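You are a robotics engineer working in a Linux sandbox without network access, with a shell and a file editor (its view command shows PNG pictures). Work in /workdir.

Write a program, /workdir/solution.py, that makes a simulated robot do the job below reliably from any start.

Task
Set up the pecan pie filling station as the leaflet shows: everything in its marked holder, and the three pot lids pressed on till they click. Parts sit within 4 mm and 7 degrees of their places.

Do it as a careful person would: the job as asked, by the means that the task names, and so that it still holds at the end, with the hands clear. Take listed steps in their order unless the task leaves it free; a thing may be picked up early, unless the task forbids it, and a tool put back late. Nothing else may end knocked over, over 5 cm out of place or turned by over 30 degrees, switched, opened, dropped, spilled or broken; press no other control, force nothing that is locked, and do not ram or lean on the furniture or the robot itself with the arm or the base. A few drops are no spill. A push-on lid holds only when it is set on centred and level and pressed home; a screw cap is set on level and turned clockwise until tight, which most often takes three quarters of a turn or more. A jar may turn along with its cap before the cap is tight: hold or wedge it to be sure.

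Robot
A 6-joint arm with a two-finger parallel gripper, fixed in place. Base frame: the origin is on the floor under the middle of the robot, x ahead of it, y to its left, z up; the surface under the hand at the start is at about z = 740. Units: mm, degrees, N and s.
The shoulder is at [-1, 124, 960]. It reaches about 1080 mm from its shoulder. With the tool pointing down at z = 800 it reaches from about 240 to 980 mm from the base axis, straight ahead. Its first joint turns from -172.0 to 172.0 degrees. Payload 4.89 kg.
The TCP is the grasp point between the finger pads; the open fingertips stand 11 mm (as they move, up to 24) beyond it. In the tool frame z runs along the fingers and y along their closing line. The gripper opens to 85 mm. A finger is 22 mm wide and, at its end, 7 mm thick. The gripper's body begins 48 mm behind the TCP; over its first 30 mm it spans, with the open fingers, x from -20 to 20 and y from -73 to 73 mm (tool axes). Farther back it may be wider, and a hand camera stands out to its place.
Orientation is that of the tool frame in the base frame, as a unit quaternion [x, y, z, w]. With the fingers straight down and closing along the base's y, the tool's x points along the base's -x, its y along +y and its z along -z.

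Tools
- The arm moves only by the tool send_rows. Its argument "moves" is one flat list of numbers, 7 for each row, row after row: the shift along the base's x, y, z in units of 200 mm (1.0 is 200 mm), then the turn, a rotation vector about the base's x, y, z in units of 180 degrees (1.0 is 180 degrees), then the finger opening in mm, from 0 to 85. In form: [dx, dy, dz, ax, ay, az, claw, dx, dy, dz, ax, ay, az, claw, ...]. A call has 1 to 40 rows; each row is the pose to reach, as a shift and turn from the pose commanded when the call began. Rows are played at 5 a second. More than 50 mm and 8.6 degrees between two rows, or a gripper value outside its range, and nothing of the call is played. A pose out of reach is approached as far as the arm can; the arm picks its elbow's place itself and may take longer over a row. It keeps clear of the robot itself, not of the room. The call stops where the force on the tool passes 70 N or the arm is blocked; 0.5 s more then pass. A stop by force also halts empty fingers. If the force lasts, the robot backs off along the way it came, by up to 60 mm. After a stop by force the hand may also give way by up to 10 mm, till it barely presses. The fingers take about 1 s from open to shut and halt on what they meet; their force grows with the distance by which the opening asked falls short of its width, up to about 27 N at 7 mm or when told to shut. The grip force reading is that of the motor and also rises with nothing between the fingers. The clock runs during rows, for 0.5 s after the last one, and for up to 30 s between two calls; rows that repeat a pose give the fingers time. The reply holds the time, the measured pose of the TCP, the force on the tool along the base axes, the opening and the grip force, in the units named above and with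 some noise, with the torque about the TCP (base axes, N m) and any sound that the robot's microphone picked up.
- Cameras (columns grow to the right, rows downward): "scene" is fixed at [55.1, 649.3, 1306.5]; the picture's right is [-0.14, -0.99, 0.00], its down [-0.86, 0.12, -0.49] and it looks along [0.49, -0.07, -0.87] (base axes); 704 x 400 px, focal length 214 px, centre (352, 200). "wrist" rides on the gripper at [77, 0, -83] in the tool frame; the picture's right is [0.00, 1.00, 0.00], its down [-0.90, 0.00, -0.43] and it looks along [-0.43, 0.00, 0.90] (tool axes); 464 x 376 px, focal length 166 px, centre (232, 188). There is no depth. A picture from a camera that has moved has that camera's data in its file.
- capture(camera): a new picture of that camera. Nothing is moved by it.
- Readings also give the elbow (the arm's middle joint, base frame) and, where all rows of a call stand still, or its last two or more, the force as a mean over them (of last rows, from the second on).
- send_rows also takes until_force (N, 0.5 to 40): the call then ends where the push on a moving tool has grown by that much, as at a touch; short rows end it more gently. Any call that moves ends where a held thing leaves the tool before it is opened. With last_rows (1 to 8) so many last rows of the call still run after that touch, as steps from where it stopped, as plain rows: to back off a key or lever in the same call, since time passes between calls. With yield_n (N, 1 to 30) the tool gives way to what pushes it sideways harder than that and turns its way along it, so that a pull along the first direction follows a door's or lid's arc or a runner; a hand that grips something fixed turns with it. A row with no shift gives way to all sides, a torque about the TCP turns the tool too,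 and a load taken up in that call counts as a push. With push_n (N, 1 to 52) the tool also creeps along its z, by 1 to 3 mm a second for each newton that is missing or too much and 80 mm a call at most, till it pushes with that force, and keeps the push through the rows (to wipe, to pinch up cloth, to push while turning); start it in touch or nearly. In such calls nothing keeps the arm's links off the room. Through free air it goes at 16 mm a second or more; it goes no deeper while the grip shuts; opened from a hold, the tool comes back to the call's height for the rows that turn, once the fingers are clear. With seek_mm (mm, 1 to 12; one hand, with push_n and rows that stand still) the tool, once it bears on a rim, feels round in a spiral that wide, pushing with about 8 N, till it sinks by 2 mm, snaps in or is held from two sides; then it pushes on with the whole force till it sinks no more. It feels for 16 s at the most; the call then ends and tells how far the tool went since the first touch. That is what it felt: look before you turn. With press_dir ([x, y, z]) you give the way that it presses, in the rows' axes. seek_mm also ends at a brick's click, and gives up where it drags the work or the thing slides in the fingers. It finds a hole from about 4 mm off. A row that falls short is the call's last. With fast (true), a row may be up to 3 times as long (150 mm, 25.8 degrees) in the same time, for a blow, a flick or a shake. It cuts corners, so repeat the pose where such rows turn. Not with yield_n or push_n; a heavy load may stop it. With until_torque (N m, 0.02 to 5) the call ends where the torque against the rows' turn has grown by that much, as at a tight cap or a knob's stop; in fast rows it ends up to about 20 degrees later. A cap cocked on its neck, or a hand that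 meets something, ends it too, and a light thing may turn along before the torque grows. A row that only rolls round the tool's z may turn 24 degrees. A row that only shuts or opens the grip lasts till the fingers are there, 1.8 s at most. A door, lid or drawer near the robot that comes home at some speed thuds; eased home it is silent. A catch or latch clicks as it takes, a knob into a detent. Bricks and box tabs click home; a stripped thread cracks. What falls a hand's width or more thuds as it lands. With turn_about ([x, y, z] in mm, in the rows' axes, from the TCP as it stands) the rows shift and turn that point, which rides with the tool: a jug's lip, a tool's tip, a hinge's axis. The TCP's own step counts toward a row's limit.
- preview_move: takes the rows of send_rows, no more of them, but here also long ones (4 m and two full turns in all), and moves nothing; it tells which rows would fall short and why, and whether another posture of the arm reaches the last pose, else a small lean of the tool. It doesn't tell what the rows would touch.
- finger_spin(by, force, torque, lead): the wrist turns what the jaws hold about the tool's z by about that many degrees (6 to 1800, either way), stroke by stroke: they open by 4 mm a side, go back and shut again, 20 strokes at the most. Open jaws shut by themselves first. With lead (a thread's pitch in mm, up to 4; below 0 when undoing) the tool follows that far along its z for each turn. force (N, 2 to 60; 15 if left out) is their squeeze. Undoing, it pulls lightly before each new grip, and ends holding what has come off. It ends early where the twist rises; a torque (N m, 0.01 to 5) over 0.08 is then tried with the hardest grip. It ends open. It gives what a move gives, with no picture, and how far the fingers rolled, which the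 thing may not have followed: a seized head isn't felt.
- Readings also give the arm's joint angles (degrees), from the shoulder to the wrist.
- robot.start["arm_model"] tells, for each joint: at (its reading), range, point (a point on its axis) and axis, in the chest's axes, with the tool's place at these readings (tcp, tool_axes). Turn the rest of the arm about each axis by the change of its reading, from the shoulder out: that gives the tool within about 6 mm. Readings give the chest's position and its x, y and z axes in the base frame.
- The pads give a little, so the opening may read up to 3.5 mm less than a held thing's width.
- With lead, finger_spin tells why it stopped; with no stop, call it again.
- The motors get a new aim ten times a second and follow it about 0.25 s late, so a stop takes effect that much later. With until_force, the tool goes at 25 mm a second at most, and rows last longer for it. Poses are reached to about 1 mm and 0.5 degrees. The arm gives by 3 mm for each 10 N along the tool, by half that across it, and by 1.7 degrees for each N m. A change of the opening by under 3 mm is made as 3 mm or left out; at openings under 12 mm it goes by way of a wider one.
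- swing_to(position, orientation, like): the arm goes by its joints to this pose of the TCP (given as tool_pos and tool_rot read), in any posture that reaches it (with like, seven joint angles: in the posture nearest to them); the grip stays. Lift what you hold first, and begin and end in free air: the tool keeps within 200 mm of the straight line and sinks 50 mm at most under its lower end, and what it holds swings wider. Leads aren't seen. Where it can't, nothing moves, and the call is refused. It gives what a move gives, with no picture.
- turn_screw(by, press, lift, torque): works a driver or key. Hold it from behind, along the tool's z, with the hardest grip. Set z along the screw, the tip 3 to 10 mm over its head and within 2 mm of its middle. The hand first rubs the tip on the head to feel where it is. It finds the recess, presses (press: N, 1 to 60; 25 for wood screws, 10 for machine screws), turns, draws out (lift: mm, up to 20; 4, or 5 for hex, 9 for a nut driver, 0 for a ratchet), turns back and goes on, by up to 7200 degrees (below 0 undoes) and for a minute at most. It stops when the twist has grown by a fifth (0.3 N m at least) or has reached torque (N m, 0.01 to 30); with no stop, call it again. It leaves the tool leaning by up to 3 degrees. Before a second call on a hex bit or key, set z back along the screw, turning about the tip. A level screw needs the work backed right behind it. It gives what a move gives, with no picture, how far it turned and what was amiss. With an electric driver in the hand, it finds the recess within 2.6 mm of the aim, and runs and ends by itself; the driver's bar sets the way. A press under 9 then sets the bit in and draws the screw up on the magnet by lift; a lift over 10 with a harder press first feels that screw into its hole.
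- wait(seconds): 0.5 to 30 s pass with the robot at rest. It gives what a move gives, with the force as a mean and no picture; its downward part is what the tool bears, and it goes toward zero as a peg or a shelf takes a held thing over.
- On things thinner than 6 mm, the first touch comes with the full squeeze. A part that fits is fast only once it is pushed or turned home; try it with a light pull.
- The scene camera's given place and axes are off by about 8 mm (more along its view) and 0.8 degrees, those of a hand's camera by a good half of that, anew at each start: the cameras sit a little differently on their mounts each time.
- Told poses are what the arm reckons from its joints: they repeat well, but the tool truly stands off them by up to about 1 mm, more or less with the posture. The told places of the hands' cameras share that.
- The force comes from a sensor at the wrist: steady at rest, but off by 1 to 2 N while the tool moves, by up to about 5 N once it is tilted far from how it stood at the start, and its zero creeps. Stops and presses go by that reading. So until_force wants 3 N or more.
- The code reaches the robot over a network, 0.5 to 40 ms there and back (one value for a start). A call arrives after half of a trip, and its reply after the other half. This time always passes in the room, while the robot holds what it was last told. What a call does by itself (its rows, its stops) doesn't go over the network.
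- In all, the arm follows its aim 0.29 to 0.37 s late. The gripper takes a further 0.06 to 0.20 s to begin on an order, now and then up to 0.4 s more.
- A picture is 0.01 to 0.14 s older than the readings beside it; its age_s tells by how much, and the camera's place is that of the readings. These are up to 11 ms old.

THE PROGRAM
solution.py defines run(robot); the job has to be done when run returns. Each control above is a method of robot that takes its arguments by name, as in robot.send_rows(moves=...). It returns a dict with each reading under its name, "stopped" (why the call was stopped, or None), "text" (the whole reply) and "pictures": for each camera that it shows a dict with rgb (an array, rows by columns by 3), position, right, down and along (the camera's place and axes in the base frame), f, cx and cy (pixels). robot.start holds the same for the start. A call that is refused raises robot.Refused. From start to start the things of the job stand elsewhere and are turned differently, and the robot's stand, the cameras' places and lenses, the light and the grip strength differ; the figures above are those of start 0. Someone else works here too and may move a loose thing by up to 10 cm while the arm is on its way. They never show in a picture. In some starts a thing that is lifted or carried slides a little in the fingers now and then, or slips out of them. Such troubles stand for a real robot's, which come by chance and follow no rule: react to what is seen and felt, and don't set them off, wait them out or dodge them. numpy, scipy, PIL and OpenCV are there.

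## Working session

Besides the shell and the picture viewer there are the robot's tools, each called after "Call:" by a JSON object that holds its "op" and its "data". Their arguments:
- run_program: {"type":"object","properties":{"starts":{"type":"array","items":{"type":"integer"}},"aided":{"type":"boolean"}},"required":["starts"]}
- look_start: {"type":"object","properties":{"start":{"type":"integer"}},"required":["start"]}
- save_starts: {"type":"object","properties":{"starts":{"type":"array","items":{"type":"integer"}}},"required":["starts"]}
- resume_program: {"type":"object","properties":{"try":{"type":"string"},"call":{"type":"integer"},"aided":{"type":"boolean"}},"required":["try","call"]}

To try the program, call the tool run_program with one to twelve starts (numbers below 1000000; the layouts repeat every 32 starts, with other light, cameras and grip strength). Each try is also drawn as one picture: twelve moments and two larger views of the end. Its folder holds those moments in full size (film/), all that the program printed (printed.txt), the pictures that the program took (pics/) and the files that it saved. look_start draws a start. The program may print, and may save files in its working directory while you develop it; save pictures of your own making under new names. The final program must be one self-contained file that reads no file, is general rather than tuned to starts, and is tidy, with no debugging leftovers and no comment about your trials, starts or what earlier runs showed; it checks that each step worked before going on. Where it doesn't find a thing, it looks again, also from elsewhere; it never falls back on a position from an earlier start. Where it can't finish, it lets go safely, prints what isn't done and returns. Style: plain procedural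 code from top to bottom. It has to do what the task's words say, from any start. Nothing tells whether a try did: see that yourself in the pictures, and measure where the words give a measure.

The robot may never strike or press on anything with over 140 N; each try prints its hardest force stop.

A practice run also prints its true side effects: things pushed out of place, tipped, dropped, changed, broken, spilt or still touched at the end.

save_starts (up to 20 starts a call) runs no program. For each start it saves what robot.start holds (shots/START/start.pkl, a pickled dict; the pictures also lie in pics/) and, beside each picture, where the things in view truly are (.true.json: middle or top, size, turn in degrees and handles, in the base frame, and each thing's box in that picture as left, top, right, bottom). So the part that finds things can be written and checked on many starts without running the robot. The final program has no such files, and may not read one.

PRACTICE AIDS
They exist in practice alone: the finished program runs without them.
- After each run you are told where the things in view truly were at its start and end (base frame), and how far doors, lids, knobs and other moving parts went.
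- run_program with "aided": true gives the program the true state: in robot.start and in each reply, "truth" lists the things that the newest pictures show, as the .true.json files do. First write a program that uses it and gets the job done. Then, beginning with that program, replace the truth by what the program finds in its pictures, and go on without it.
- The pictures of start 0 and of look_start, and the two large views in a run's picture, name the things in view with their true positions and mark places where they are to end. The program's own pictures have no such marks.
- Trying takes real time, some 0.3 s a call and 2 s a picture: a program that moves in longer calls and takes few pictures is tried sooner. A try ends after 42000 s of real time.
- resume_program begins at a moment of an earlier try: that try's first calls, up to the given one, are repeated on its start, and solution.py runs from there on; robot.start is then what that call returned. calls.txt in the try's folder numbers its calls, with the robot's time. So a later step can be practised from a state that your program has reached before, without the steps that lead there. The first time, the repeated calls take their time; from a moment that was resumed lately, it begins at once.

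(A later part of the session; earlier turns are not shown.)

View /workdir/view/a.png

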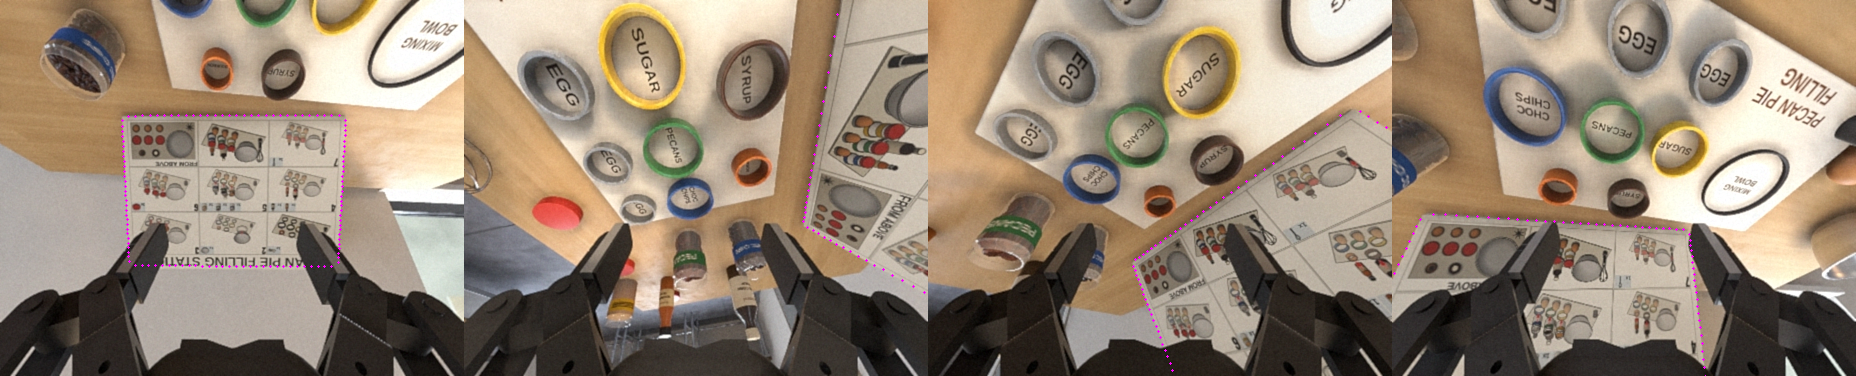

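```bash
cd /workdir; ls; ls dev runs view | head -120; cat dev/base.py dev/v.py dev/sor.py dev/kin.py
```

```text
dev
pics
runs
shots
solution.py
start0
view
dev:
base.py
kin.py
lay.py
leaf.py
m.py
mont.py
pf.py
side.py
sor.py
tray.npy
tray2.npy
trayfit.py
trayfit2.py
v.py

runs:
002_start1
004_start20
005_start20
006_start20
007_start20
008_start20
009_start20
010_start20

view:
a.png
b.png
c.png
mont0.png
mont1.png
mont2.png
mont3.png
import numpy as np, cv2, pickle, json
from scipy.spatial.transform import Rotation as Rot

class Arm:
    def __init__(s, robot):
        s.r = robot; s.last = robot.start
        s.p = np.array(s.last['tool_pos'], float); s.R = Rot.from_quat(s.last['tool_rot']); s.claw = 85.0
    def go(s, p=None, R=None, claw=None, step=48., turn=8.2, **kw):
        p = s.p if p is None else np.array(p, float); R = s.R if R is None else R
        claw = s.claw if claw is None else claw
        d = p - s.p; rv = (R * s.R.inv()).as_rotvec()
        n = max(1, int(np.ceil(max(np.linalg.norm(d) / step, np.degrees(np.linalg.norm(rv)) / turn))))
        rows = []
        for i in range(1, n + 1):
            rows += list(d * i / n / 200) + list(rv * i / n / np.pi) + [claw]
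        s.last = s.r.send_rows(moves=[float(x) for x in rows], **kw)
        s.claw = claw
        s.p, s.R = p, R
        if s.last['stopped']:
            if 'as was asked' not in s.last['stopped']: print('!!!!', s.last['time'], s.last['stopped'], s.last['tool_pos'], s.last['joint angles'], p)
            s.p = np.array(s.last['tool_pos']); s.R = Rot.from_quat(s.last['tool_rot'])
        return s.last
def down(yaw, pitch=0):
    return Rot.from_euler('z', yaw, degrees=True) * Rot.from_euler('y', -pitch, degrees=True) * Rot.from_quat([0, 1, 0, 0])
CAM = np.array([77., 0, -83])
def thing(t, n): return [x for x in t if n in x['name']]
def tip(o): return np.interp(o, [0, 30, 43, 55, 70, 85], [24.2, 23.5, 22.2, 20.2, 16.5, 11])
Z = np.array([0, 0, 1.])
def unit(v): return np.array(v, float) / np.linalg.norm(v)
def frame(z, x):
    z = unit(z); x = unit(x - z * (z @ np.array(x, float))); return Rot.from_matrix(np.array([x, np.cross(z, x), z]).T)
def sph(az, t): az, t = np.radians([az, t]); return np.array([np.cos(az) * np.sin(t), np.sin(az) * np.sin(t), np.cos(t)])
def tray(x, y, z): a = np.radians(-89.51); return np.array([620.3 + x * np.cos(a) - y * np.sin(a), -46.7 + x * np.sin(a) + y * np.cos(a), 752 + z])
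def show(tag, r): print(tag, r['tool_pos'], r['wrist_force'], r['ft_torque'], r['opening'], r['grip_force'], (r['stopped'] or '')[:30], [l for l in r['text'].split('\n') if not l.startswith(('time','tool_','wrist_','ft_','open','grip','joint','elbow','chest','stopped in'))])
LOG = []
def snap(a, tag, name, cam='wrist'):
    q = a.r.capture(camera=cam); LOG.append((tag, dict(a.last, pictures=q['pictures'], truth=q.get('truth'))))
    print('   ', tag, [(x['centre'], x['tilt']) for x in q.get('truth', []) if name in x['name']]); pickle.dump(LOG, open('log.pkl', 'wb'))
def claw(a, o, t=.5):
    a.go(claw=o); a.last = a.r.wait(seconds=t); return a.last
import numpy as np, cv2, pickle, json
from scipy.spatial.transform import Rotation as Rot
def pose(p, cal=np.zeros(6)):
    R = np.array([p['right'], p['down'], p['along']], float).T
    U, _, Vt = np.linalg.svd(R); R = U @ Vt
    return np.array(p['position']) + R @ cal[:3], R @ Rot.from_rotvec(np.radians(cal[3:6])).as_matrix()
def proj(p, X, cal=np.zeros(6), off=-0.5):
    c, R = pose(p, cal); q = (X - c) @ R
    return q[..., :2] / q[..., 2:] * p['f'] + [p['cx'] + off, p['cy'] + off], q[..., 2]
def rect(p, c, yaw, z, half, res, cal=np.zeros(6)):
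    xs = np.arange(-half[0], half[0], res); ys = np.arange(half[1], -half[1], -res)
    X, Y = np.meshgrid(xs, ys); a = np.radians(yaw)
    P = np.stack([c[0] + X * np.cos(a) - Y * np.sin(a), c[1] + X * np.sin(a) + Y * np.cos(a), X * 0 + z], -1)
    uv, d = proj(p, P, cal); uv[d < 1] = -100
    return cv2.remap(p['rgb'], uv[..., 0].astype('f'), uv[..., 1].astype('f'), cv2.INTER_CUBIC)
import sys; sys.path.insert(0,'dev')
from v import *
from scipy.optimize import least_squares
from scipy.ndimage import map_coordinates, gaussian_filter1d
np.set_printoptions(suppress=True,linewidth=200)
def contour(prof, cam, step=2.):
    """(t, phi) of outline samples"""
    prof=np.array(prof,float); d=np.diff(prof,axis=0); ln=np.hypot(*d.T); nr,nz=d[:,1]/ln,-d[:,0]/ln
    rho=np.hypot(cam[0],cam[1])+1e-6; p0=np.arctan2(cam[1],cam[0])
    k=(prof[:-1,0]-nz*(cam[2]-prof[:-1,1])/np.where(np.abs(nr)<1e-6,1e-6,nr))/rho
    ph=np.arccos(np.clip(k,-1,1)); out=[]
    for i in range(len(d)):
        if abs(k[i])<1:
            n=max(1,int(ln[i]/step)); out+=[(i+(j+.5)/n,ph[i],1,0) for j in range(n)]
        if i+1<len(d):
            n=int(abs(ph[i+1]-ph[i])*prof[i+1,0]/step+.5); out+=[(i+1,ph[i]+(ph[i+1]-ph[i])*(j+.5)/n,0,np.sign(ph[i+1]-ph[i])) for j in range(n)]
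    o=np.array(out); a=o.copy(); b=o.copy(); a[:,1]=p0+o[:,1]; b[:,1]=p0-o[:,1]; b[:,2]*=-1
    return np.r_[a,b]
def xyz(prof,t,phi):
    prof=np.array(prof,float); i=np.arange(len(prof)); r=np.interp(t,i,prof[:,0]); z=np.interp(t,i,prof[:,1])
    return np.stack([r*np.cos(phi),r*np.sin(phi),z],-1)
def lab(p):
    if 'lab' not in p: p['lab']=cv2.cvtColor(p['rgb'].astype('f')/255,cv2.COLOR_RGB2Lab)
    return p['lab']
def grip(uv):
    u=np.abs(uv[:,0]-232); v=uv[:,1]
    return (v>215)&(u>55)&(v>215+(u-100)*0.45)|(v>325)
def edge(p,uv,t,w,wt=(.5,1,1),thr=1.5):
    n=np.stack([-t[:,1],t[:,0]],-1)
    o=np.arange(-w-1,w+1.01,.25); q=uv[:,None]+o[None,:,None]*n[:,None]
    im=lab(p)*np.array(wt,'f')
    prof=sum(cv2.remap(im,(q[...,0]+k*t[:,None,0]).astype('f'),(q[...,1]+k*t[:,None,1]).astype('f'),cv2.INTER_CUBIC) for k in(-1,0,1))/3
    g=np.linalg.norm(gaussian_filter1d(prof,2.5,axis=1,order=1)*4,axis=2)
    g[:,:4]=0;g[:,-4:]=0
    j=g.argmax(1); m=g.max(1); i=np.arange(len(j)); j=np.clip(j,1,len(o)-2)
    dj=(g[i,j-1]-g[i,j+1])/(2*(g[i,j-1]-2*g[i,j]+g[i,j+1])-1e-9)
    ok=(m>thr)&(j>4)&(j<len(o)-5)&(uv>5).all(1)&(uv<[458,370]).all(1)&~grip(uv)
    return ok,uv+(o[j]+dj*.25)[:,None]*n,n
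import numpy as np, pickle
from scipy.spatial.transform import Rotation as Rot
def ik(p,R):
    tz=R[:,2]; W=p-242*tz-[60,0,960]; q1=np.arctan2(W[1],W[0])-np.arcsin(133.3/np.hypot(W[0],W[1]))
    er=np.array([np.cos(q1),np.sin(q1),0]); et=np.array([-er[1],er[0],0]); q6=np.arccos(tz@et)
    b=np.arctan2(-tz@er,-tz[2]); w=np.cos(b)*er-np.sin(b)*np.array([0,0,1]); k=W-99.7*w; x,z=k@er,k[2]
    q4=np.arccos(np.clip((x*x+z*z-425**2-392.2**2)/(2*425*392.2),-1,1)); q2=np.arctan2(x,z)-np.arctan2(392.2*np.sin(q4),425+392.2*np.cos(q4))
    q7=np.arctan2(R[:,0]@np.cross(tz,-w),R[:,0]@-w)
    return np.degrees([q1,q2,0,q4,q2+q4-b,q6,q7])
if __name__=='__main__':
    for t,r in pickle.load(open('runs/006_start20/log.pkl','rb'))[::4]:
        print((ik(np.array(r['tool_pos']),Rot.from_quat(r['tool_rot']).as_matrix())-r['joint angles']).round(1))
```

```bash
cd /workdir; cat dev/trayfit2.py dev/pf.py dev/m.py; cat solution.py | head -150; cat shots/3/pics/000_scene.true.json | head -c 5000
```

```text
exec(open('dev/trayfit.py').read().split("np.set_printoptions")[0])
from sor import edge
x=np.load('dev/tray.npy'); x[6]=1; x[7]=0; x[13]=752
g=x[16:].reshape(-1,5); g[1,2:]=g[3,2:]=g[2,2:]=[28.3,31.2,18]; g[6:9,2:]=[20,23,14]; g[9,4]=34
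old=samples
def samples(p,x):
    S,S2,sg=old(p,x); c,_=pose(p,x[:6]); a=np.radians(x[12]); d=c-[x[10],x[11],x[13]]; cl=np.array([d[0]*np.cos(a)+d[1]*np.sin(a),-d[0]*np.sin(a)+d[1]*np.cos(a)])
    e=S[:,0]<0
    near=e&(((np.abs(S[:,1])==1)&(S[:,1]*cl[0]>210))|((np.abs(S[:,2])==1)&(S[:,2]*cl[1]>118)))
    S=S[~near];S2=S2[~near];sg=sg[~near]
    ph=np.arange(0,6.28,.2); T=np.stack([ph*0+9,ph,ph*0+1,ph*0+1],-1); T2=T.copy(); T2[:,1]+=.01
    return np.r_[S,T],np.r_[S2,T2],np.r_[sg,ph*0+1]
def measure(p,x,w):
    S,S2,sg=samples(p,x); uv=P(p,pts(x,S),x); t=P(p,pts(x,S2),x)-uv; t/=np.linalg.norm(t,axis=1)[:,None]
    ok,m,n=edge(p,uv,t,w,(.35,1,1))
    return S[ok],m[ok],n[ok]
allp=[0,1,2,3,4,5,10,11,12,14,15]+list(range(16,len(x)))
for w,fs in((3,1),(2.5,.6),(2,.4),(1.5,.3),(1.5,.3)): x,M=solve(x,allp,w,fs)
for n,g in zip(names,x[16:].reshape(-1,5)): print(n,g.round(2))
x2,M=solve(x,allp+[6,7,8,9,13],1.5,.3)
np.save('dev/tray2.npy',x)
for p,(S,m,n) in zip(V,M):
    def f(y):
        z=x.copy(); z[[10,11,12,13]]+=y; return ((P(p,pts(z,S),z)-m)*n).sum(1)
    print(least_squares(f,np.zeros(4),loss='cauchy',f_scale=.3).x.round(2))
from side import *
def frame(az,el):
    return Rot.from_euler('ZY',[az,el],degrees=True).as_matrix()
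def fit(model,par,poses,free_pose,views,ws=(4,3,2,1.5,1.5),tag=''):
    keys=list(par); x=np.r_[[par[k] for k in keys],np.concatenate(poses)].astype(float); n=len(keys); x0=x.copy()
    free=list(range(n))+[n+5*i+j for i in range(len(poses)) for j in free_pose]
    def world(x,i,S):
        prof,marks=model(dict(zip(keys,x[:n]))); q=x[n+5*i:n+5*i+5]
        l=xyz(prof,S[:,0],S[:,1]); m=S[:,0]<0
        if m.any():
            mk=np.array(marks)[(-S[m,0]-1).astype(int)]; l[m]=np.stack([mk[:,0]*np.cos(S[m,1]),mk[:,0]*np.sin(S[m,1]),mk[:,1]],-1)
        return q[:3]+l@frame(q[3],q[4]).T
    for w in ws:
        M=[]
        prof,marks=model(dict(zip(keys,x[:n])))
        for i in range(len(poses)):
            q=x[n+5*i:n+5*i+5]
            for vi in views[i]:
                p=V[vi]; C,_=pose(p,cal); cl=(C-q[:3])@frame(q[3],q[4])
                S=contour(prof,cl); S2=S.copy(); S2[:,0]+=S[:,2]*.01; S2[:,1]+=S[:,3]*.01
                for k,(r,z,al) in enumerate(marks):
                    ph=np.arange(0,6.28,2/r); ph=ph[(cl[0]*np.cos(ph)+cl[1]*np.sin(ph)>r+.15*np.hypot(*cl[:2]))|(al>0)]
                    A=np.stack([ph*0-k-1,ph,ph*0,ph*0],-1); B=A.copy(); B[:,1]+=.01; S=np.r_[S,A]; S2=np.r_[S2,B]
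                X=world(x,i,S); 
                l=(X-q[:3])@frame(q[3],q[4]); d=cl-l; d/=np.linalg.norm(d,axis=1)[:,None]; Q=l[:,None]+d[:,None]*np.arange(2,120,2)[None,:,None]
                pr=np.array(prof); hid=(np.hypot(Q[...,0],Q[...,1])<np.interp(Q[...,2],pr[1:-1,1]+np.arange(len(pr)-2)*1e-4,pr[1:-1,0],left=0,right=0)-.7).any(1)
                uv,z=proj(p,X,cal); t=proj(p,world(x,i,S2),cal)[0]-uv; t/=np.linalg.norm(t,axis=1)[:,None]+1e-12
                ok,m,nn=edge(p,uv,t,w); ok&=~hid&(z>0)
                M.append((i,vi,S[ok],m[ok],nn[ok]))
        def f(y):
            z=x.copy(); z[free]=y
            return np.concatenate([((proj(V[vi],world(z,i,S),cal)[0]-m)*nn).sum(1) for i,vi,S,m,nn in M]+[(z[:n]-x0[:n])*.1])
        r=least_squares(f,x[free],loss='cauchy',f_scale=w/4,max_nfev=12); x[free]=r.x
    print(tag,len(r.fun),np.median(np.abs(r.fun)).round(2),{k:float(v.round(1)) for k,v in zip(keys,x)}); print(x[n:].reshape(-1,5).round(1))
    ims=[]
    for i,vi,S,m,nn in M[:5]:
        uv=proj(V[vi],world(x,i,S),cal)[0]; c=(uv.max(0)+uv.min(0))/2; s=260/(np.ptp(uv,axis=0).max()+10)
        im=cv2.warpAffine(V[vi]['rgb'],np.array([[s,0,140-s*c[0]],[0,s,140-s*c[1]]]),(280,280),flags=cv2.INTER_CUBIC)
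        for u in (uv-c)*s+140: cv2.circle(im,(int(round(u[0])),int(round(u[1]))),1,(0,255,255),-1)
        ims.append(im)
    while len(ims)<5: ims.append(ims[0]*0)
    return np.hstack(ims)
def near(c,n=6):
    s=[]
    for i,p in enumerate(V):
        C,_=pose(p,cal); uv,z=proj(p,np.array([c]),cal)
        if (z>0).all() and (uv>25).all() and (uv<[440,350]).all() and not grip(uv).any(): s.append((z[0]*.5+np.linalg.norm(C-c)*.5,i))
    return [i for _,i in sorted(s)[:n]]
def G(name): return [x for x in T if name in x['name']]
def up(xs): return [[x['centre'][0],x['centre'][1]+1,740,0,0] for x in xs],[0,1],[near(np.array(x['centre'])) for x in xs]
out=[]
out.append(fit(lambda p:([(0,0),(p['r0'],0),(p['r'],p['z0']),(p['r'],p['z1']),(p['rn'],p['z2']),(p['rn'],p['h']),(0,p['h'])],[(p['rl'],p['l0'],0),(p['rl'],p['l1'],0),(p['rn'],p['h'],1)]),
  dict(r0=25,r=27,z0=3,z1=70,z2=75,rn=25,h=84,l0=38,l1=64,rl=27),*up(G('n pot')+G('r pot')+G('p pot')),tag='pot'))
bot=lambda p:([(0,0),(p['r0'],0),(p['r'],2),(p['r'],p['z1']),(p['r2'],p['z2']),(p['rn'],p['z3']),(p['rn'],p['zc']),(p['rc'],p['zc']),(p['rc'],p['h']),(0,p['h'])],[(p['r'],p['l0'],0),(p['r'],p['l1'],0),(p['rc'],p['zc'],0)])
out.append(fit(bot,dict(r0=23,r=24,z1=88,r2=19,z2=98,rn=10.5,z3=114,zc=121,rc=12,h=135,l0=28,l1=85),*up(G('syrup')),tag='syrup'))
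out.append(fit(bot,dict(r0=16,r=17,z1=66,r2=14.5,z2=78,rn=10,z3=92,zc=98,rc=12,h=112,l0=22,l1=62),*up(G('bourb')),tag='bourbon'))
out.append(fit(lambda p:([(0,0),(p['r'],0),(p['r'],p['z1']),(p['r1'],p['h']),(0,p['h'])],[]),dict(r=29.5,z1=13,r1=29,h=14),*up(G('lid')),tag='lid'))
out.append(fit(lambda p:([(0,0),(p['r0'],0),(p['r1'],10),(p['r2'],25),(p['r3'],45),(p['r4'],71),(p['r'],p['zr']),(p['r']-1.5,p['h']),(0,p['h'])],[]),dict(r0=45,r1=57,r2=66,r3=73,r4=80,r=84.5,zr=73.5,h=76),*up(G('bowl')),tag='bowl'))
A=np.linspace(0,np.pi,17)
def egg(p):
    s=-np.cos(A); return np.c_[p['r']*np.sin(A)*(1+p['a']/100*s+p['b']/100*s*s),p['l']*s],[]
E=G('brown')
out.append(fit(egg,dict(r=21.5,l=28.5,a=-10,b=0),[[x['centre'][0],x['centre'][1]+1,x['centre'][2],az,x['tilt']] for x,az in zip(E,(-171-90,169-90,-52-90+0))],[0,1,2,3,4],[near(np.array(x['centre'])) for x in E],ws=(6,5,4,3,2,1.5,1.5),tag='egg'))
out.append(fit(lambda p:([(0,p['z0']),(p['r0'],p['z0']),(p['r'],p['z0']+3),(p['r1'],p['z1']-3),(p['r2'],p['z1']),(p['rf'],p['z1']),(p['rf'],p['z2']),(0,p['z2'])],[]),dict(z0=-113,r0=8,r=10,r1=10,z1=-15,r2=8,rf=7,z2=-3),[[405,-22,759,-94,86]],[0,1,2,3,4],[near(np.array([405,40,755]))],ws=(6,5,4,3,2,1.5,1.5),tag='whisk'))
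cv2.imwrite('view/a.png',np.vstack(out)[...,::-1])
import sys, cv2, numpy as np
# m.py out cols scale files...
out, cols, sc = sys.argv[1], int(sys.argv[2]), float(sys.argv[3])
ims=[]
for f in sys.argv[4:]:
    im=cv2.imread(f); im=cv2.resize(im,None,fx=sc,fy=sc,interpolation=cv2.INTER_CUBIC if sc>1 else cv2.INTER_AREA)
    cv2.putText(im,f.split('/')[-1][:-4],(3,14),0,0.5,(0,255,255),1); ims.append(im)
h=max(i.shape[0] for i in ims); w=max(i.shape[1] for i in ims)
rows=(len(ims)+cols-1)//cols
M=np.zeros((rows*h,cols*w,3),np.uint8)
for k,im in enumerate(ims): M[k//cols*h:k//cols*h+im.shape[0],k%cols*w:k%cols*w+im.shape[1]]=im
cv2.imwrite(out,M)
import numpy as np, cv2, pickle, json
from scipy.spatial.transform import Rotation as Rot

class Arm:
    def __init__(s, robot):
        s.r = robot; s.last = robot.start
        s.p = np.array(s.last['tool_pos'], float); s.R = Rot.from_quat(s.last['tool_rot']); s.claw = 85.0
    def go(s, p=None, R=None, claw=None, step=48., turn=8.2, **kw):
        p = s.p if p is None else np.array(p, float); R = s.R if R is None else R
        claw = s.claw if claw is None else claw
        d = p - s.p; rv = (R * s.R.inv()).as_rotvec()
        n = max(1, int(np.ceil(max(np.linalg.norm(d) / step, np.degrees(np.linalg.norm(rv)) / turn))))
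        rows = []
        for i in range(1, n + 1):
            rows += list(d * i / n / 200) + list(rv * i / n / np.pi) + [claw]
        s.last = s.r.send_rows(moves=[float(x) for x in rows], **kw)
        s.claw = claw
        s.p, s.R = p, R
        if s.last['stopped']:
            if 'as was asked' not in s.last['stopped']: print('!!!!', s.last['time'], s.last['stopped'], s.last['tool_pos'], s.last['joint angles'], p)
            s.p = np.array(s.last['tool_pos']); s.R = Rot.from_quat(s.last['tool_rot'])
        return s.last
def down(yaw, pitch=0):
    return Rot.from_euler('z', yaw, degrees=True) * Rot.from_euler('y', -pitch, degrees=True) * Rot.from_quat([0, 1, 0, 0])
CAM = np.array([77., 0, -83])
def thing(t, n): return [x for x in t if n in x['name']]
def tip(o): return np.interp(o, [0, 30, 43, 55, 70, 85], [24.2, 23.5, 22.2, 20.2, 16.5, 11])
Z = np.array([0, 0, 1.])
def unit(v): return np.array(v, float) / np.linalg.norm(v)
def frame(z, x):
    z = unit(z); x = unit(x - z * (z @ np.array(x, float))); return Rot.from_matrix(np.array([x, np.cross(z, x), z]).T)
def sph(az, t): az, t = np.radians([az, t]); return np.array([np.cos(az) * np.sin(t), np.sin(az) * np.sin(t), np.cos(t)])
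def tray(x, y, z): a = np.radians(-89.51); return np.array([620.3 + x * np.cos(a) - y * np.sin(a), -46.7 + x * np.sin(a) + y * np.cos(a), 752 + z])
def show(tag, r): print(tag, r['tool_pos'], r['wrist_force'], r['ft_torque'], r['opening'], r['grip_force'], (r['stopped'] or '')[:30], [l for l in r['text'].split('\n') if not l.startswith(('time','tool_','wrist_','ft_','open','grip','joint','elbow','chest','stopped in'))])
LOG = []
def snap(a, tag, name, cam='wrist'):
    q = a.r.capture(camera=cam); LOG.append((tag, dict(a.last, pictures=q['pictures'], truth=q.get('truth'))))
    print('   ', tag, [(x['centre'], x['tilt']) for x in q.get('truth', []) if name in x['name']]); pickle.dump(LOG, open('log.pkl', 'wb'))
def claw(a, o, t=.5):
    a.go(claw=o); a.last = a.r.wait(seconds=t); return a.last
def run(robot):
    a = Arm(robot); a.claw = 64
    snap(a, 'start', 'choco', 'scene')
    p = np.array([688.8, -333.5, 806.4])
    a.go([p[0], p[1], 1000], down(-45), 74); snap(a, 'above', 'choco')
    for z in (930, 870, 840):
        show('d', a.go([p[0], p[1], z])); snap(a, 'above', 'choco')
{"time_s": 0.0, "things": [{"name": "filling station tray", "centre": [374.0, 487.0, 763.0], "size": [420.0, 236.0, 46.0], "yaw": -42.0, "tilt": 0, "foot_top_z": [740.0, 786.0], "box": [248, 116, 420, 237]}, {"name": "small mixing bowl", "centre": [172.0, 881.0, 778.0], "size": [169.0, 169.0, 76.0], "yaw": -169.0, "tilt": 0, "foot_top_z": [740.0, 816.0], "box": [450, 239, 531, 323]}, {"name": "brown egg", "centre": [-10.0, 812.0, 759.0], "size": [43.0, 43.0, 57.0], "yaw": -175.0, "tilt": 98, "foot_top_z": [728.0, 791.0], "box": [511, 208, 534, 228]}, {"name": "brown egg", "centre": [120.0, 633.0, 759.0], "size": [43.0, 43.0, 57.0], "yaw": 116.0, "tilt": 98, "foot_top_z": [728.0, 791.0], "box":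 [436, 169, 455, 189]}, {"name": "brown egg", "centre": [151.0, 458.0, 760.0], "size": [43.0, 43.0, 57.0], "yaw": 13.0, "tilt": 89, "foot_top_z": [730.0, 790.0], "box": [395, 120, 413, 139]}, {"name": "sugar pot", "centre": [657.0, 96.0, 782.0], "size": [54.0, 54.0, 84.0], "yaw": 4.0, "tilt": 0, "foot_top_z": [740.0, 824.0], "box": [155, 70, 198, 108]}, {"name": "pecan pot", "centre": [842.0, 258.0, 782.0], "size": [54.0, 54.0, 84.0], "yaw": 151.0, "tilt": 0, "foot_top_z": [740.0, 824.0], "box": [101, 156, 155, 185]}, {"name": "chocolate chip pot", "centre": [530.0, 206.0, 782.0], "size": [54.0, 54.0, 84.0], "yaw": -47.0, "tilt": 0, "foot_top_z": [740.0, 824.0], "box": [218, 86, 253, 121]}, {"name": "corn syrup bottle", "centre": [665.0, 372.0, 807.0], "size": [48.0, 48.0, 135.0], "yaw": 11.0, "tilt": 0, "foot_top_z": [740.0, 875.0], "box": [177, 164, 229, 192]}, {"name": "bourbon bottle", "centre": [558.0, 280.0, 796.0], "size": [34.0, 34.0, 112.0], "yaw": 21.0, "tilt": 0, "foot_top_z": [740.0, 852.0], "box": [216, 113, 250, 144]}, {"name": "short whisk", "centre": [249.0, 356.0, 759.0], "size": [52.0, 52.0, 227.0], "yaw": -44.0, "tilt": 86, "foot_top_z": [725.0, 794.0], "box": [316, 93, 394, 129]}, {"name": "pot lid", "centre": [350.0, 206.0, 747.0], "size": [59.0, 59.0, 14.0], "yaw": -103.0, "tilt": 0, "foot_top_z": [740.0, 754.0], "box": [290, 76, 311, 97]}, {"name": "pot lid", "centre": [455.0, 154.0, 747.0], "size": [59.0, 59.0, 14.0], "yaw": -100.0, "tilt": 0, "foot_top_z": [740.0, 754.0], "box": [249, 76, 271, 97]}, {"name": "pot lid", "centre": [600.0, -20.0, 747.0], "size": [59.0, 59.0, 14.0], "yaw": -22.0, "tilt": 0, "foot_top_z": [740.0, 754.0], "box": [181, 48, 203, 68]}, {"name": "egg flat", "centre": [-4.0, 633.0, 749.0], "size": [195.0, 60.0, 19.0], "yaw":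 -45.0, "tilt": 0, "foot_top_z": [740.0, 759.0], "box": [444, 142, 517, 182]}, {"name": "leaflet", "centre": [526.0, 702.0, 873.0], "size": [420.0, 193.0, 265.0], "yaw": -47.0, "tilt": 0, "foot_top_z": [740.0, 1005.0], "box": [131, 209, 422, 400]}]}
```

```bash
cd /workdir; cat dev/trayfit.py dev/lay.py dev/leaf.py; ls runs/006_start20/pics | head -60; python3 dev/m.py view/a.png 4 0.9 shots/{0,3,6,9,12,15,19,20,24,27,28,30}/pics/000_wrist.png
```

```text
import sys; sys.path.insert(0,'dev')
from v import *
from scipy.optimize import least_squares
from scipy.ndimage import map_coordinates, gaussian_filter1d
L=pickle.load(open('runs/006_start20/log.pkl','rb'))
V=[r['pictures']['wrist'] for t,r in L if t=='tray']
# x,y,ri,ro,h
G={'bowl':[-114,21,56,60,8],'sugar':[16,-5,28.5,32,18],'pecan':[94,-5,28.5,32,18],'choc':[172,-5,28.5,32,18],'syrup':[48,80,25,28.5,22],'bourbon':[142,80,18,22,22],
'e1':[16,-80,20,24,16],'e2':[94,-80,20,24,16],'e3':[172,-80,20,24,16],'tube':[-180,-88,11,15,40]}
names=list(G)
x=np.r_[np.zeros(6),1,0,0,0, 620,-48,-90,746,210,118, np.concatenate([G[n] for n in names])].astype(float)
x[2]=8
def P(p,X,x):
    c,R=pose(p,x[:6]); q=(X-c)@R; n=q[...,:2]/q[...,2:]
    r2=(n**2).sum(-1,keepdims=True)
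    return n*(1+x[7]*r2/(1+0.0*r2))*p['f']*x[6]+[p['cx']-.5+x[8],p['cy']-.5+x[9]]
def W(x,l):
    a=np.radians(x[12]); return np.stack([x[10]+l[:,0]*np.cos(a)-l[:,1]*np.sin(a),x[11]+l[:,0]*np.sin(a)+l[:,1]*np.cos(a),x[13]+l[:,2]],-1)
def pts(x,s):
    k,phi,inner,top=s[:,0].astype(int),s[:,1],s[:,2],s[:,3]
    g=x[16:].reshape(-1,5)[np.maximum(k,0)]
    r=np.where(inner>0,g[:,2],g[:,3])
    l=np.stack([g[:,0]+r*np.cos(phi),g[:,1]+r*np.sin(phi),top*g[:,4]],-1)
    e=k<0
    l[e]=np.stack([s[e,1]*x[14],s[e,2]*x[15],s[e,3]],-1)
    return W(x,l)
def grip(uv):
    u=np.abs(uv[:,0]-232); v=uv[:,1]
    return (v>215)&(u>55)&(v>215+(u-100)*0.45)|(v>325)
def samples(p,x):
    c,_=pose(p,x[:6]); a=np.radians(x[12]); d=c-[x[10],x[11],x[13]]; cl=np.array([d[0]*np.cos(a)+d[1]*np.sin(a),-d[0]*np.sin(a)+d[1]*np.cos(a),d[2]])
    S=[];S2=[];sg=[]
    for k,g in enumerate(x[16:].reshape(-1,5)):
        for phi in np.arange(0,2*np.pi,4/g[3]):
            n=np.array([np.cos(phi),np.sin(phi)]); s=(cl[:2]-g[:2])@n
            if s>g[3]: S.append([k,phi,0,0])
            else: S.append([k,phi,0,1])
            sg.append(1)
            if k==9: continue
            if s>g[2]: S.append([k,phi,1,1]); zz=g[4]
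            else: S.append([k,phi,1,0]); zz=0
            sg.append(-1)
            q=g[:2]+g[2]*n; t=((g[4]-zz)-zz)/(cl[2]-zz); q2=q+(cl[:2]-q)*t
            if np.linalg.norm(q2-g[:2])>g[2]+.01: S.pop(); sg.pop()
    S=np.array(S); S2=S.copy(); S2[:,1]+=.01; sg=np.array(sg,float)
    E=[];E2=[]
    for t in np.arange(-.95,.96,.04):
        E+=[[-1,t,-1,0],[-1,1,t,0],[-1,-t,1,0],[-1,-1,-t,0]]; E2+=[[-1,t+.01,-1,0],[-1,1,t+.01,0],[-1,-t-.01,1,0],[-1,-1,-t-.01,0]]
    return np.r_[S,E],np.r_[S2,E2],np.r_[sg,np.ones(len(E))]
def measure(p,x,w):
    S,S2,sg=samples(p,x); uv=P(p,pts(x,S),x); t=P(p,pts(x,S2),x)-uv; t/=np.linalg.norm(t,axis=1)[:,None]
    n=np.stack([-t[:,1],t[:,0]],-1)*sg[:,None]
    o=np.arange(-w-1,w+1.01,.25); q=uv[:,None]+o[None,:,None]*n[:,None]
    img=p['rgb'].astype('f').min(2)
    prof=sum(map_coordinates(img,[q[...,1]+k*t[:,None,1],q[...,0]+k*t[:,None,0]],order=1) for k in(-1,0,1))/3
    g=gaussian_filter1d(prof,2,axis=1,order=1)*4*np.where(S[:,0]<0,-1,1)[:,None]
    g[:,:4]=0;g[:,-4:]=0
    j=g.argmax(1); m=g.max(1); i=np.arange(len(j)); j=np.clip(j,1,len(o)-2)
    dj=(g[i,j-1]-g[i,j+1])/(2*(g[i,j-1]-2*g[i,j]+g[i,j+1])-1e-9)
    ok=(m>10)&(j>4)&(j<len(o)-5)&(uv>5).all(1)&(uv<[458,370]).all(1)&~grip(uv)
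    return S[ok],(uv+(o[j]+dj*.25)[:,None]*n)[ok],n[ok]
def solve(x,free,w,fs):
    M=[measure(p,x,w) for p in V]
    def f(y):
        z=x.copy(); z[free]=y
        return np.concatenate([((P(p,pts(z,S),z)-m)*n).sum(1) for p,(S,m,n) in zip(V,M)])
    r=least_squares(f,x[free],loss='cauchy',f_scale=fs,x_scale='jac',max_nfev=15); x=x.copy(); x[free]=r.x
    print(len(r.fun),'med',np.median(np.abs(r.fun)).round(3),x[:16].round(3))
    return x,M
np.set_printoptions(suppress=True,linewidth=200)
base=[0,1,2,3,4,5,6,7,10,11,13]
for w,fs in((6,2),(5,1.5),(4,1)): x,M=solve(x,base,w,fs)
allp=base+[12]+list(range(16,len(x)))
allp.remove(16+9*5+2)
for w,fs in((3,1),(2.5,.6),(2,.4),(1.5,.3)): x,M=solve(x,allp,w,fs)
for n,g in zip(names,x[16:].reshape(-1,5)): print(n,g.round(2))
x2,M=solve(x,allp+[8,9,14,15],1.5,.3)
np.save('dev/tray.npy',x)
ims=[]
for k in(0,6,8,11):
    p=V[k]; im=cv2.resize(p['rgb'],None,fx=2,fy=2); S,_,_=samples(p,x)
    for u in P(p,pts(x,S),x):
        if np.abs(u).max()<2000: cv2.circle(im,(int(u[0]*2+1),int(u[1]*2+1)),1,(255,0,255),-1)
    ims.append(im[:560])
cv2.imwrite('view/a.png',np.vstack([np.hstack(ims[:2]),np.hstack(ims[2:])])[...,::-1])
import pickle, numpy as np, json
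from PIL import Image, ImageDraw
W=Image.new('RGB',(1600,1600),'white'); D=ImageDraw.Draw(W)
for s in range(32):
    t=json.load(open(f'shots/{s}/pics/000_scene.true.json'))['things']
    t2=json.load(open(f'shots/{s}/pics/000_wrist.true.json'))['things']
    r=[(x['name'][:5],round(np.hypot(x['centre'][0]-60,x['centre'][1])),round(np.degrees(np.arctan2(x['centre'][1],x['centre'][0]-60)))) for x in t if x['name'] not in('leaflet',)]
    print(s,'rmin',min(r,key=lambda a:a[1]),'rmax',max(r,key=lambda a:a[1]),'ang',min(a[2] for a in r),max(a[2] for a in r),'eggs',[(x['centre'][2],x['tilt']) for x in t if 'brown' in x['name']],'wh',[(x['yaw'],x['tilt'],x['centre'][2]) for x in t if 'whisk' in x['name']])
    if s==1: print([x for x in t if 'flat' in x['name']])
from side import *
# leaflet face corners by edge fit
x=np.array([883,-144,-84,-96.5,2,40,265,210.])
def pts(x,s,t):
    a=np.radians(x[2]); X=np.array([np.cos(a),np.sin(a),0]); Y=np.array([-X[1],X[0],0])
    return np.array([x[0],x[1],740])+(s*x[7])[:,None]*X+(x[3]+t*(x[5]-x[3]))[:,None]*Y+(x[4]+t*(x[6]-x[4]))[:,None]*np.array([0,0,1])
k=np.linspace(.03,.97,30); o=k*0
s=np.r_[2*k-1,2*k-1,o-1,o+1]; t=np.r_[o,o+1,k,k]; ds=np.r_[o+.01,o+.01,o,o]; dt=.01-ds
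VV=[V[i] for i in(0,1,2,3,10,11,12,15,28,30)]
for w in(10,8,6,4,3,2,2):
    M=[]
    for p in VV:
        uv,z=proj(p,pts(x,s,t),cal); tt=proj(p,pts(x,s+ds,t+dt),cal)[0]-uv; tt/=np.linalg.norm(tt,axis=1)[:,None]; ok,m,n=edge(p,np.clip(uv,-99,999),tt,w,(.3,1,1)); M.append((ok&(z>0),m,n))
    def f(y):
        z=x.copy(); z[1:]=y; return np.concatenate([((proj(p,pts(z,s,t),cal)[0]-m)*n).sum(1)[ok] for p,(ok,m,n) in zip(VV,M)])
    r=least_squares(f,x[1:],loss='cauchy',f_scale=w/4); x[1:]=r.x; print(x.round(1),np.median(abs(r.fun)))
ims=[]
for p in VV[:8]:
    im=p['rgb'].copy()
    for u in proj(p,pts(x,s,t),cal)[0]:
        if abs(u).max()<999: cv2.circle(im,tuple(u.round().astype(int)),1,(255,0,255),-1)
    ims.append(im)
cv2.imwrite('view/a.png',np.hstack(ims[:1]+ims[4:7])[...,::-1])
000_scene.json
000_scene.png
000_wrist.json
000_wrist.png
003_wrist.json
003_wrist.png
005_wrist.json
005_wrist.png
008_wrist.json
008_wrist.png
010_wrist.json
010_wrist.png
014_wrist.json
014_wrist.png
016_wrist.json
016_wrist.png
019_wrist.json
019_wrist.png
021_wrist.json
021_wrist.png
024_wrist.json
024_wrist.png
026_wrist.json
026_wrist.png
028_wrist.json
028_wrist.png
031_wrist.json
031_wrist.png
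033_wrist.json
033_wrist.png
035_wrist.json
035_wrist.png
038_wrist.json
038_wrist.png
040_wrist.json
040_wrist.png
043_wrist.json
043_wrist.png
046_wrist.json
046_wrist.png
049_wrist.json
049_wrist.png
052_wrist.json
052_wrist.png
055_wrist.json
055_wrist.png
058_wrist.json
058_wrist.png
061_wrist.json
061_wrist.png
064_wrist.json
064_wrist.png
067_wrist.json
067_wrist.png
071_wrist.json
071_wrist.png
073_wrist.json
073_wrist.png
077_wrist.json
077_wrist.png
```

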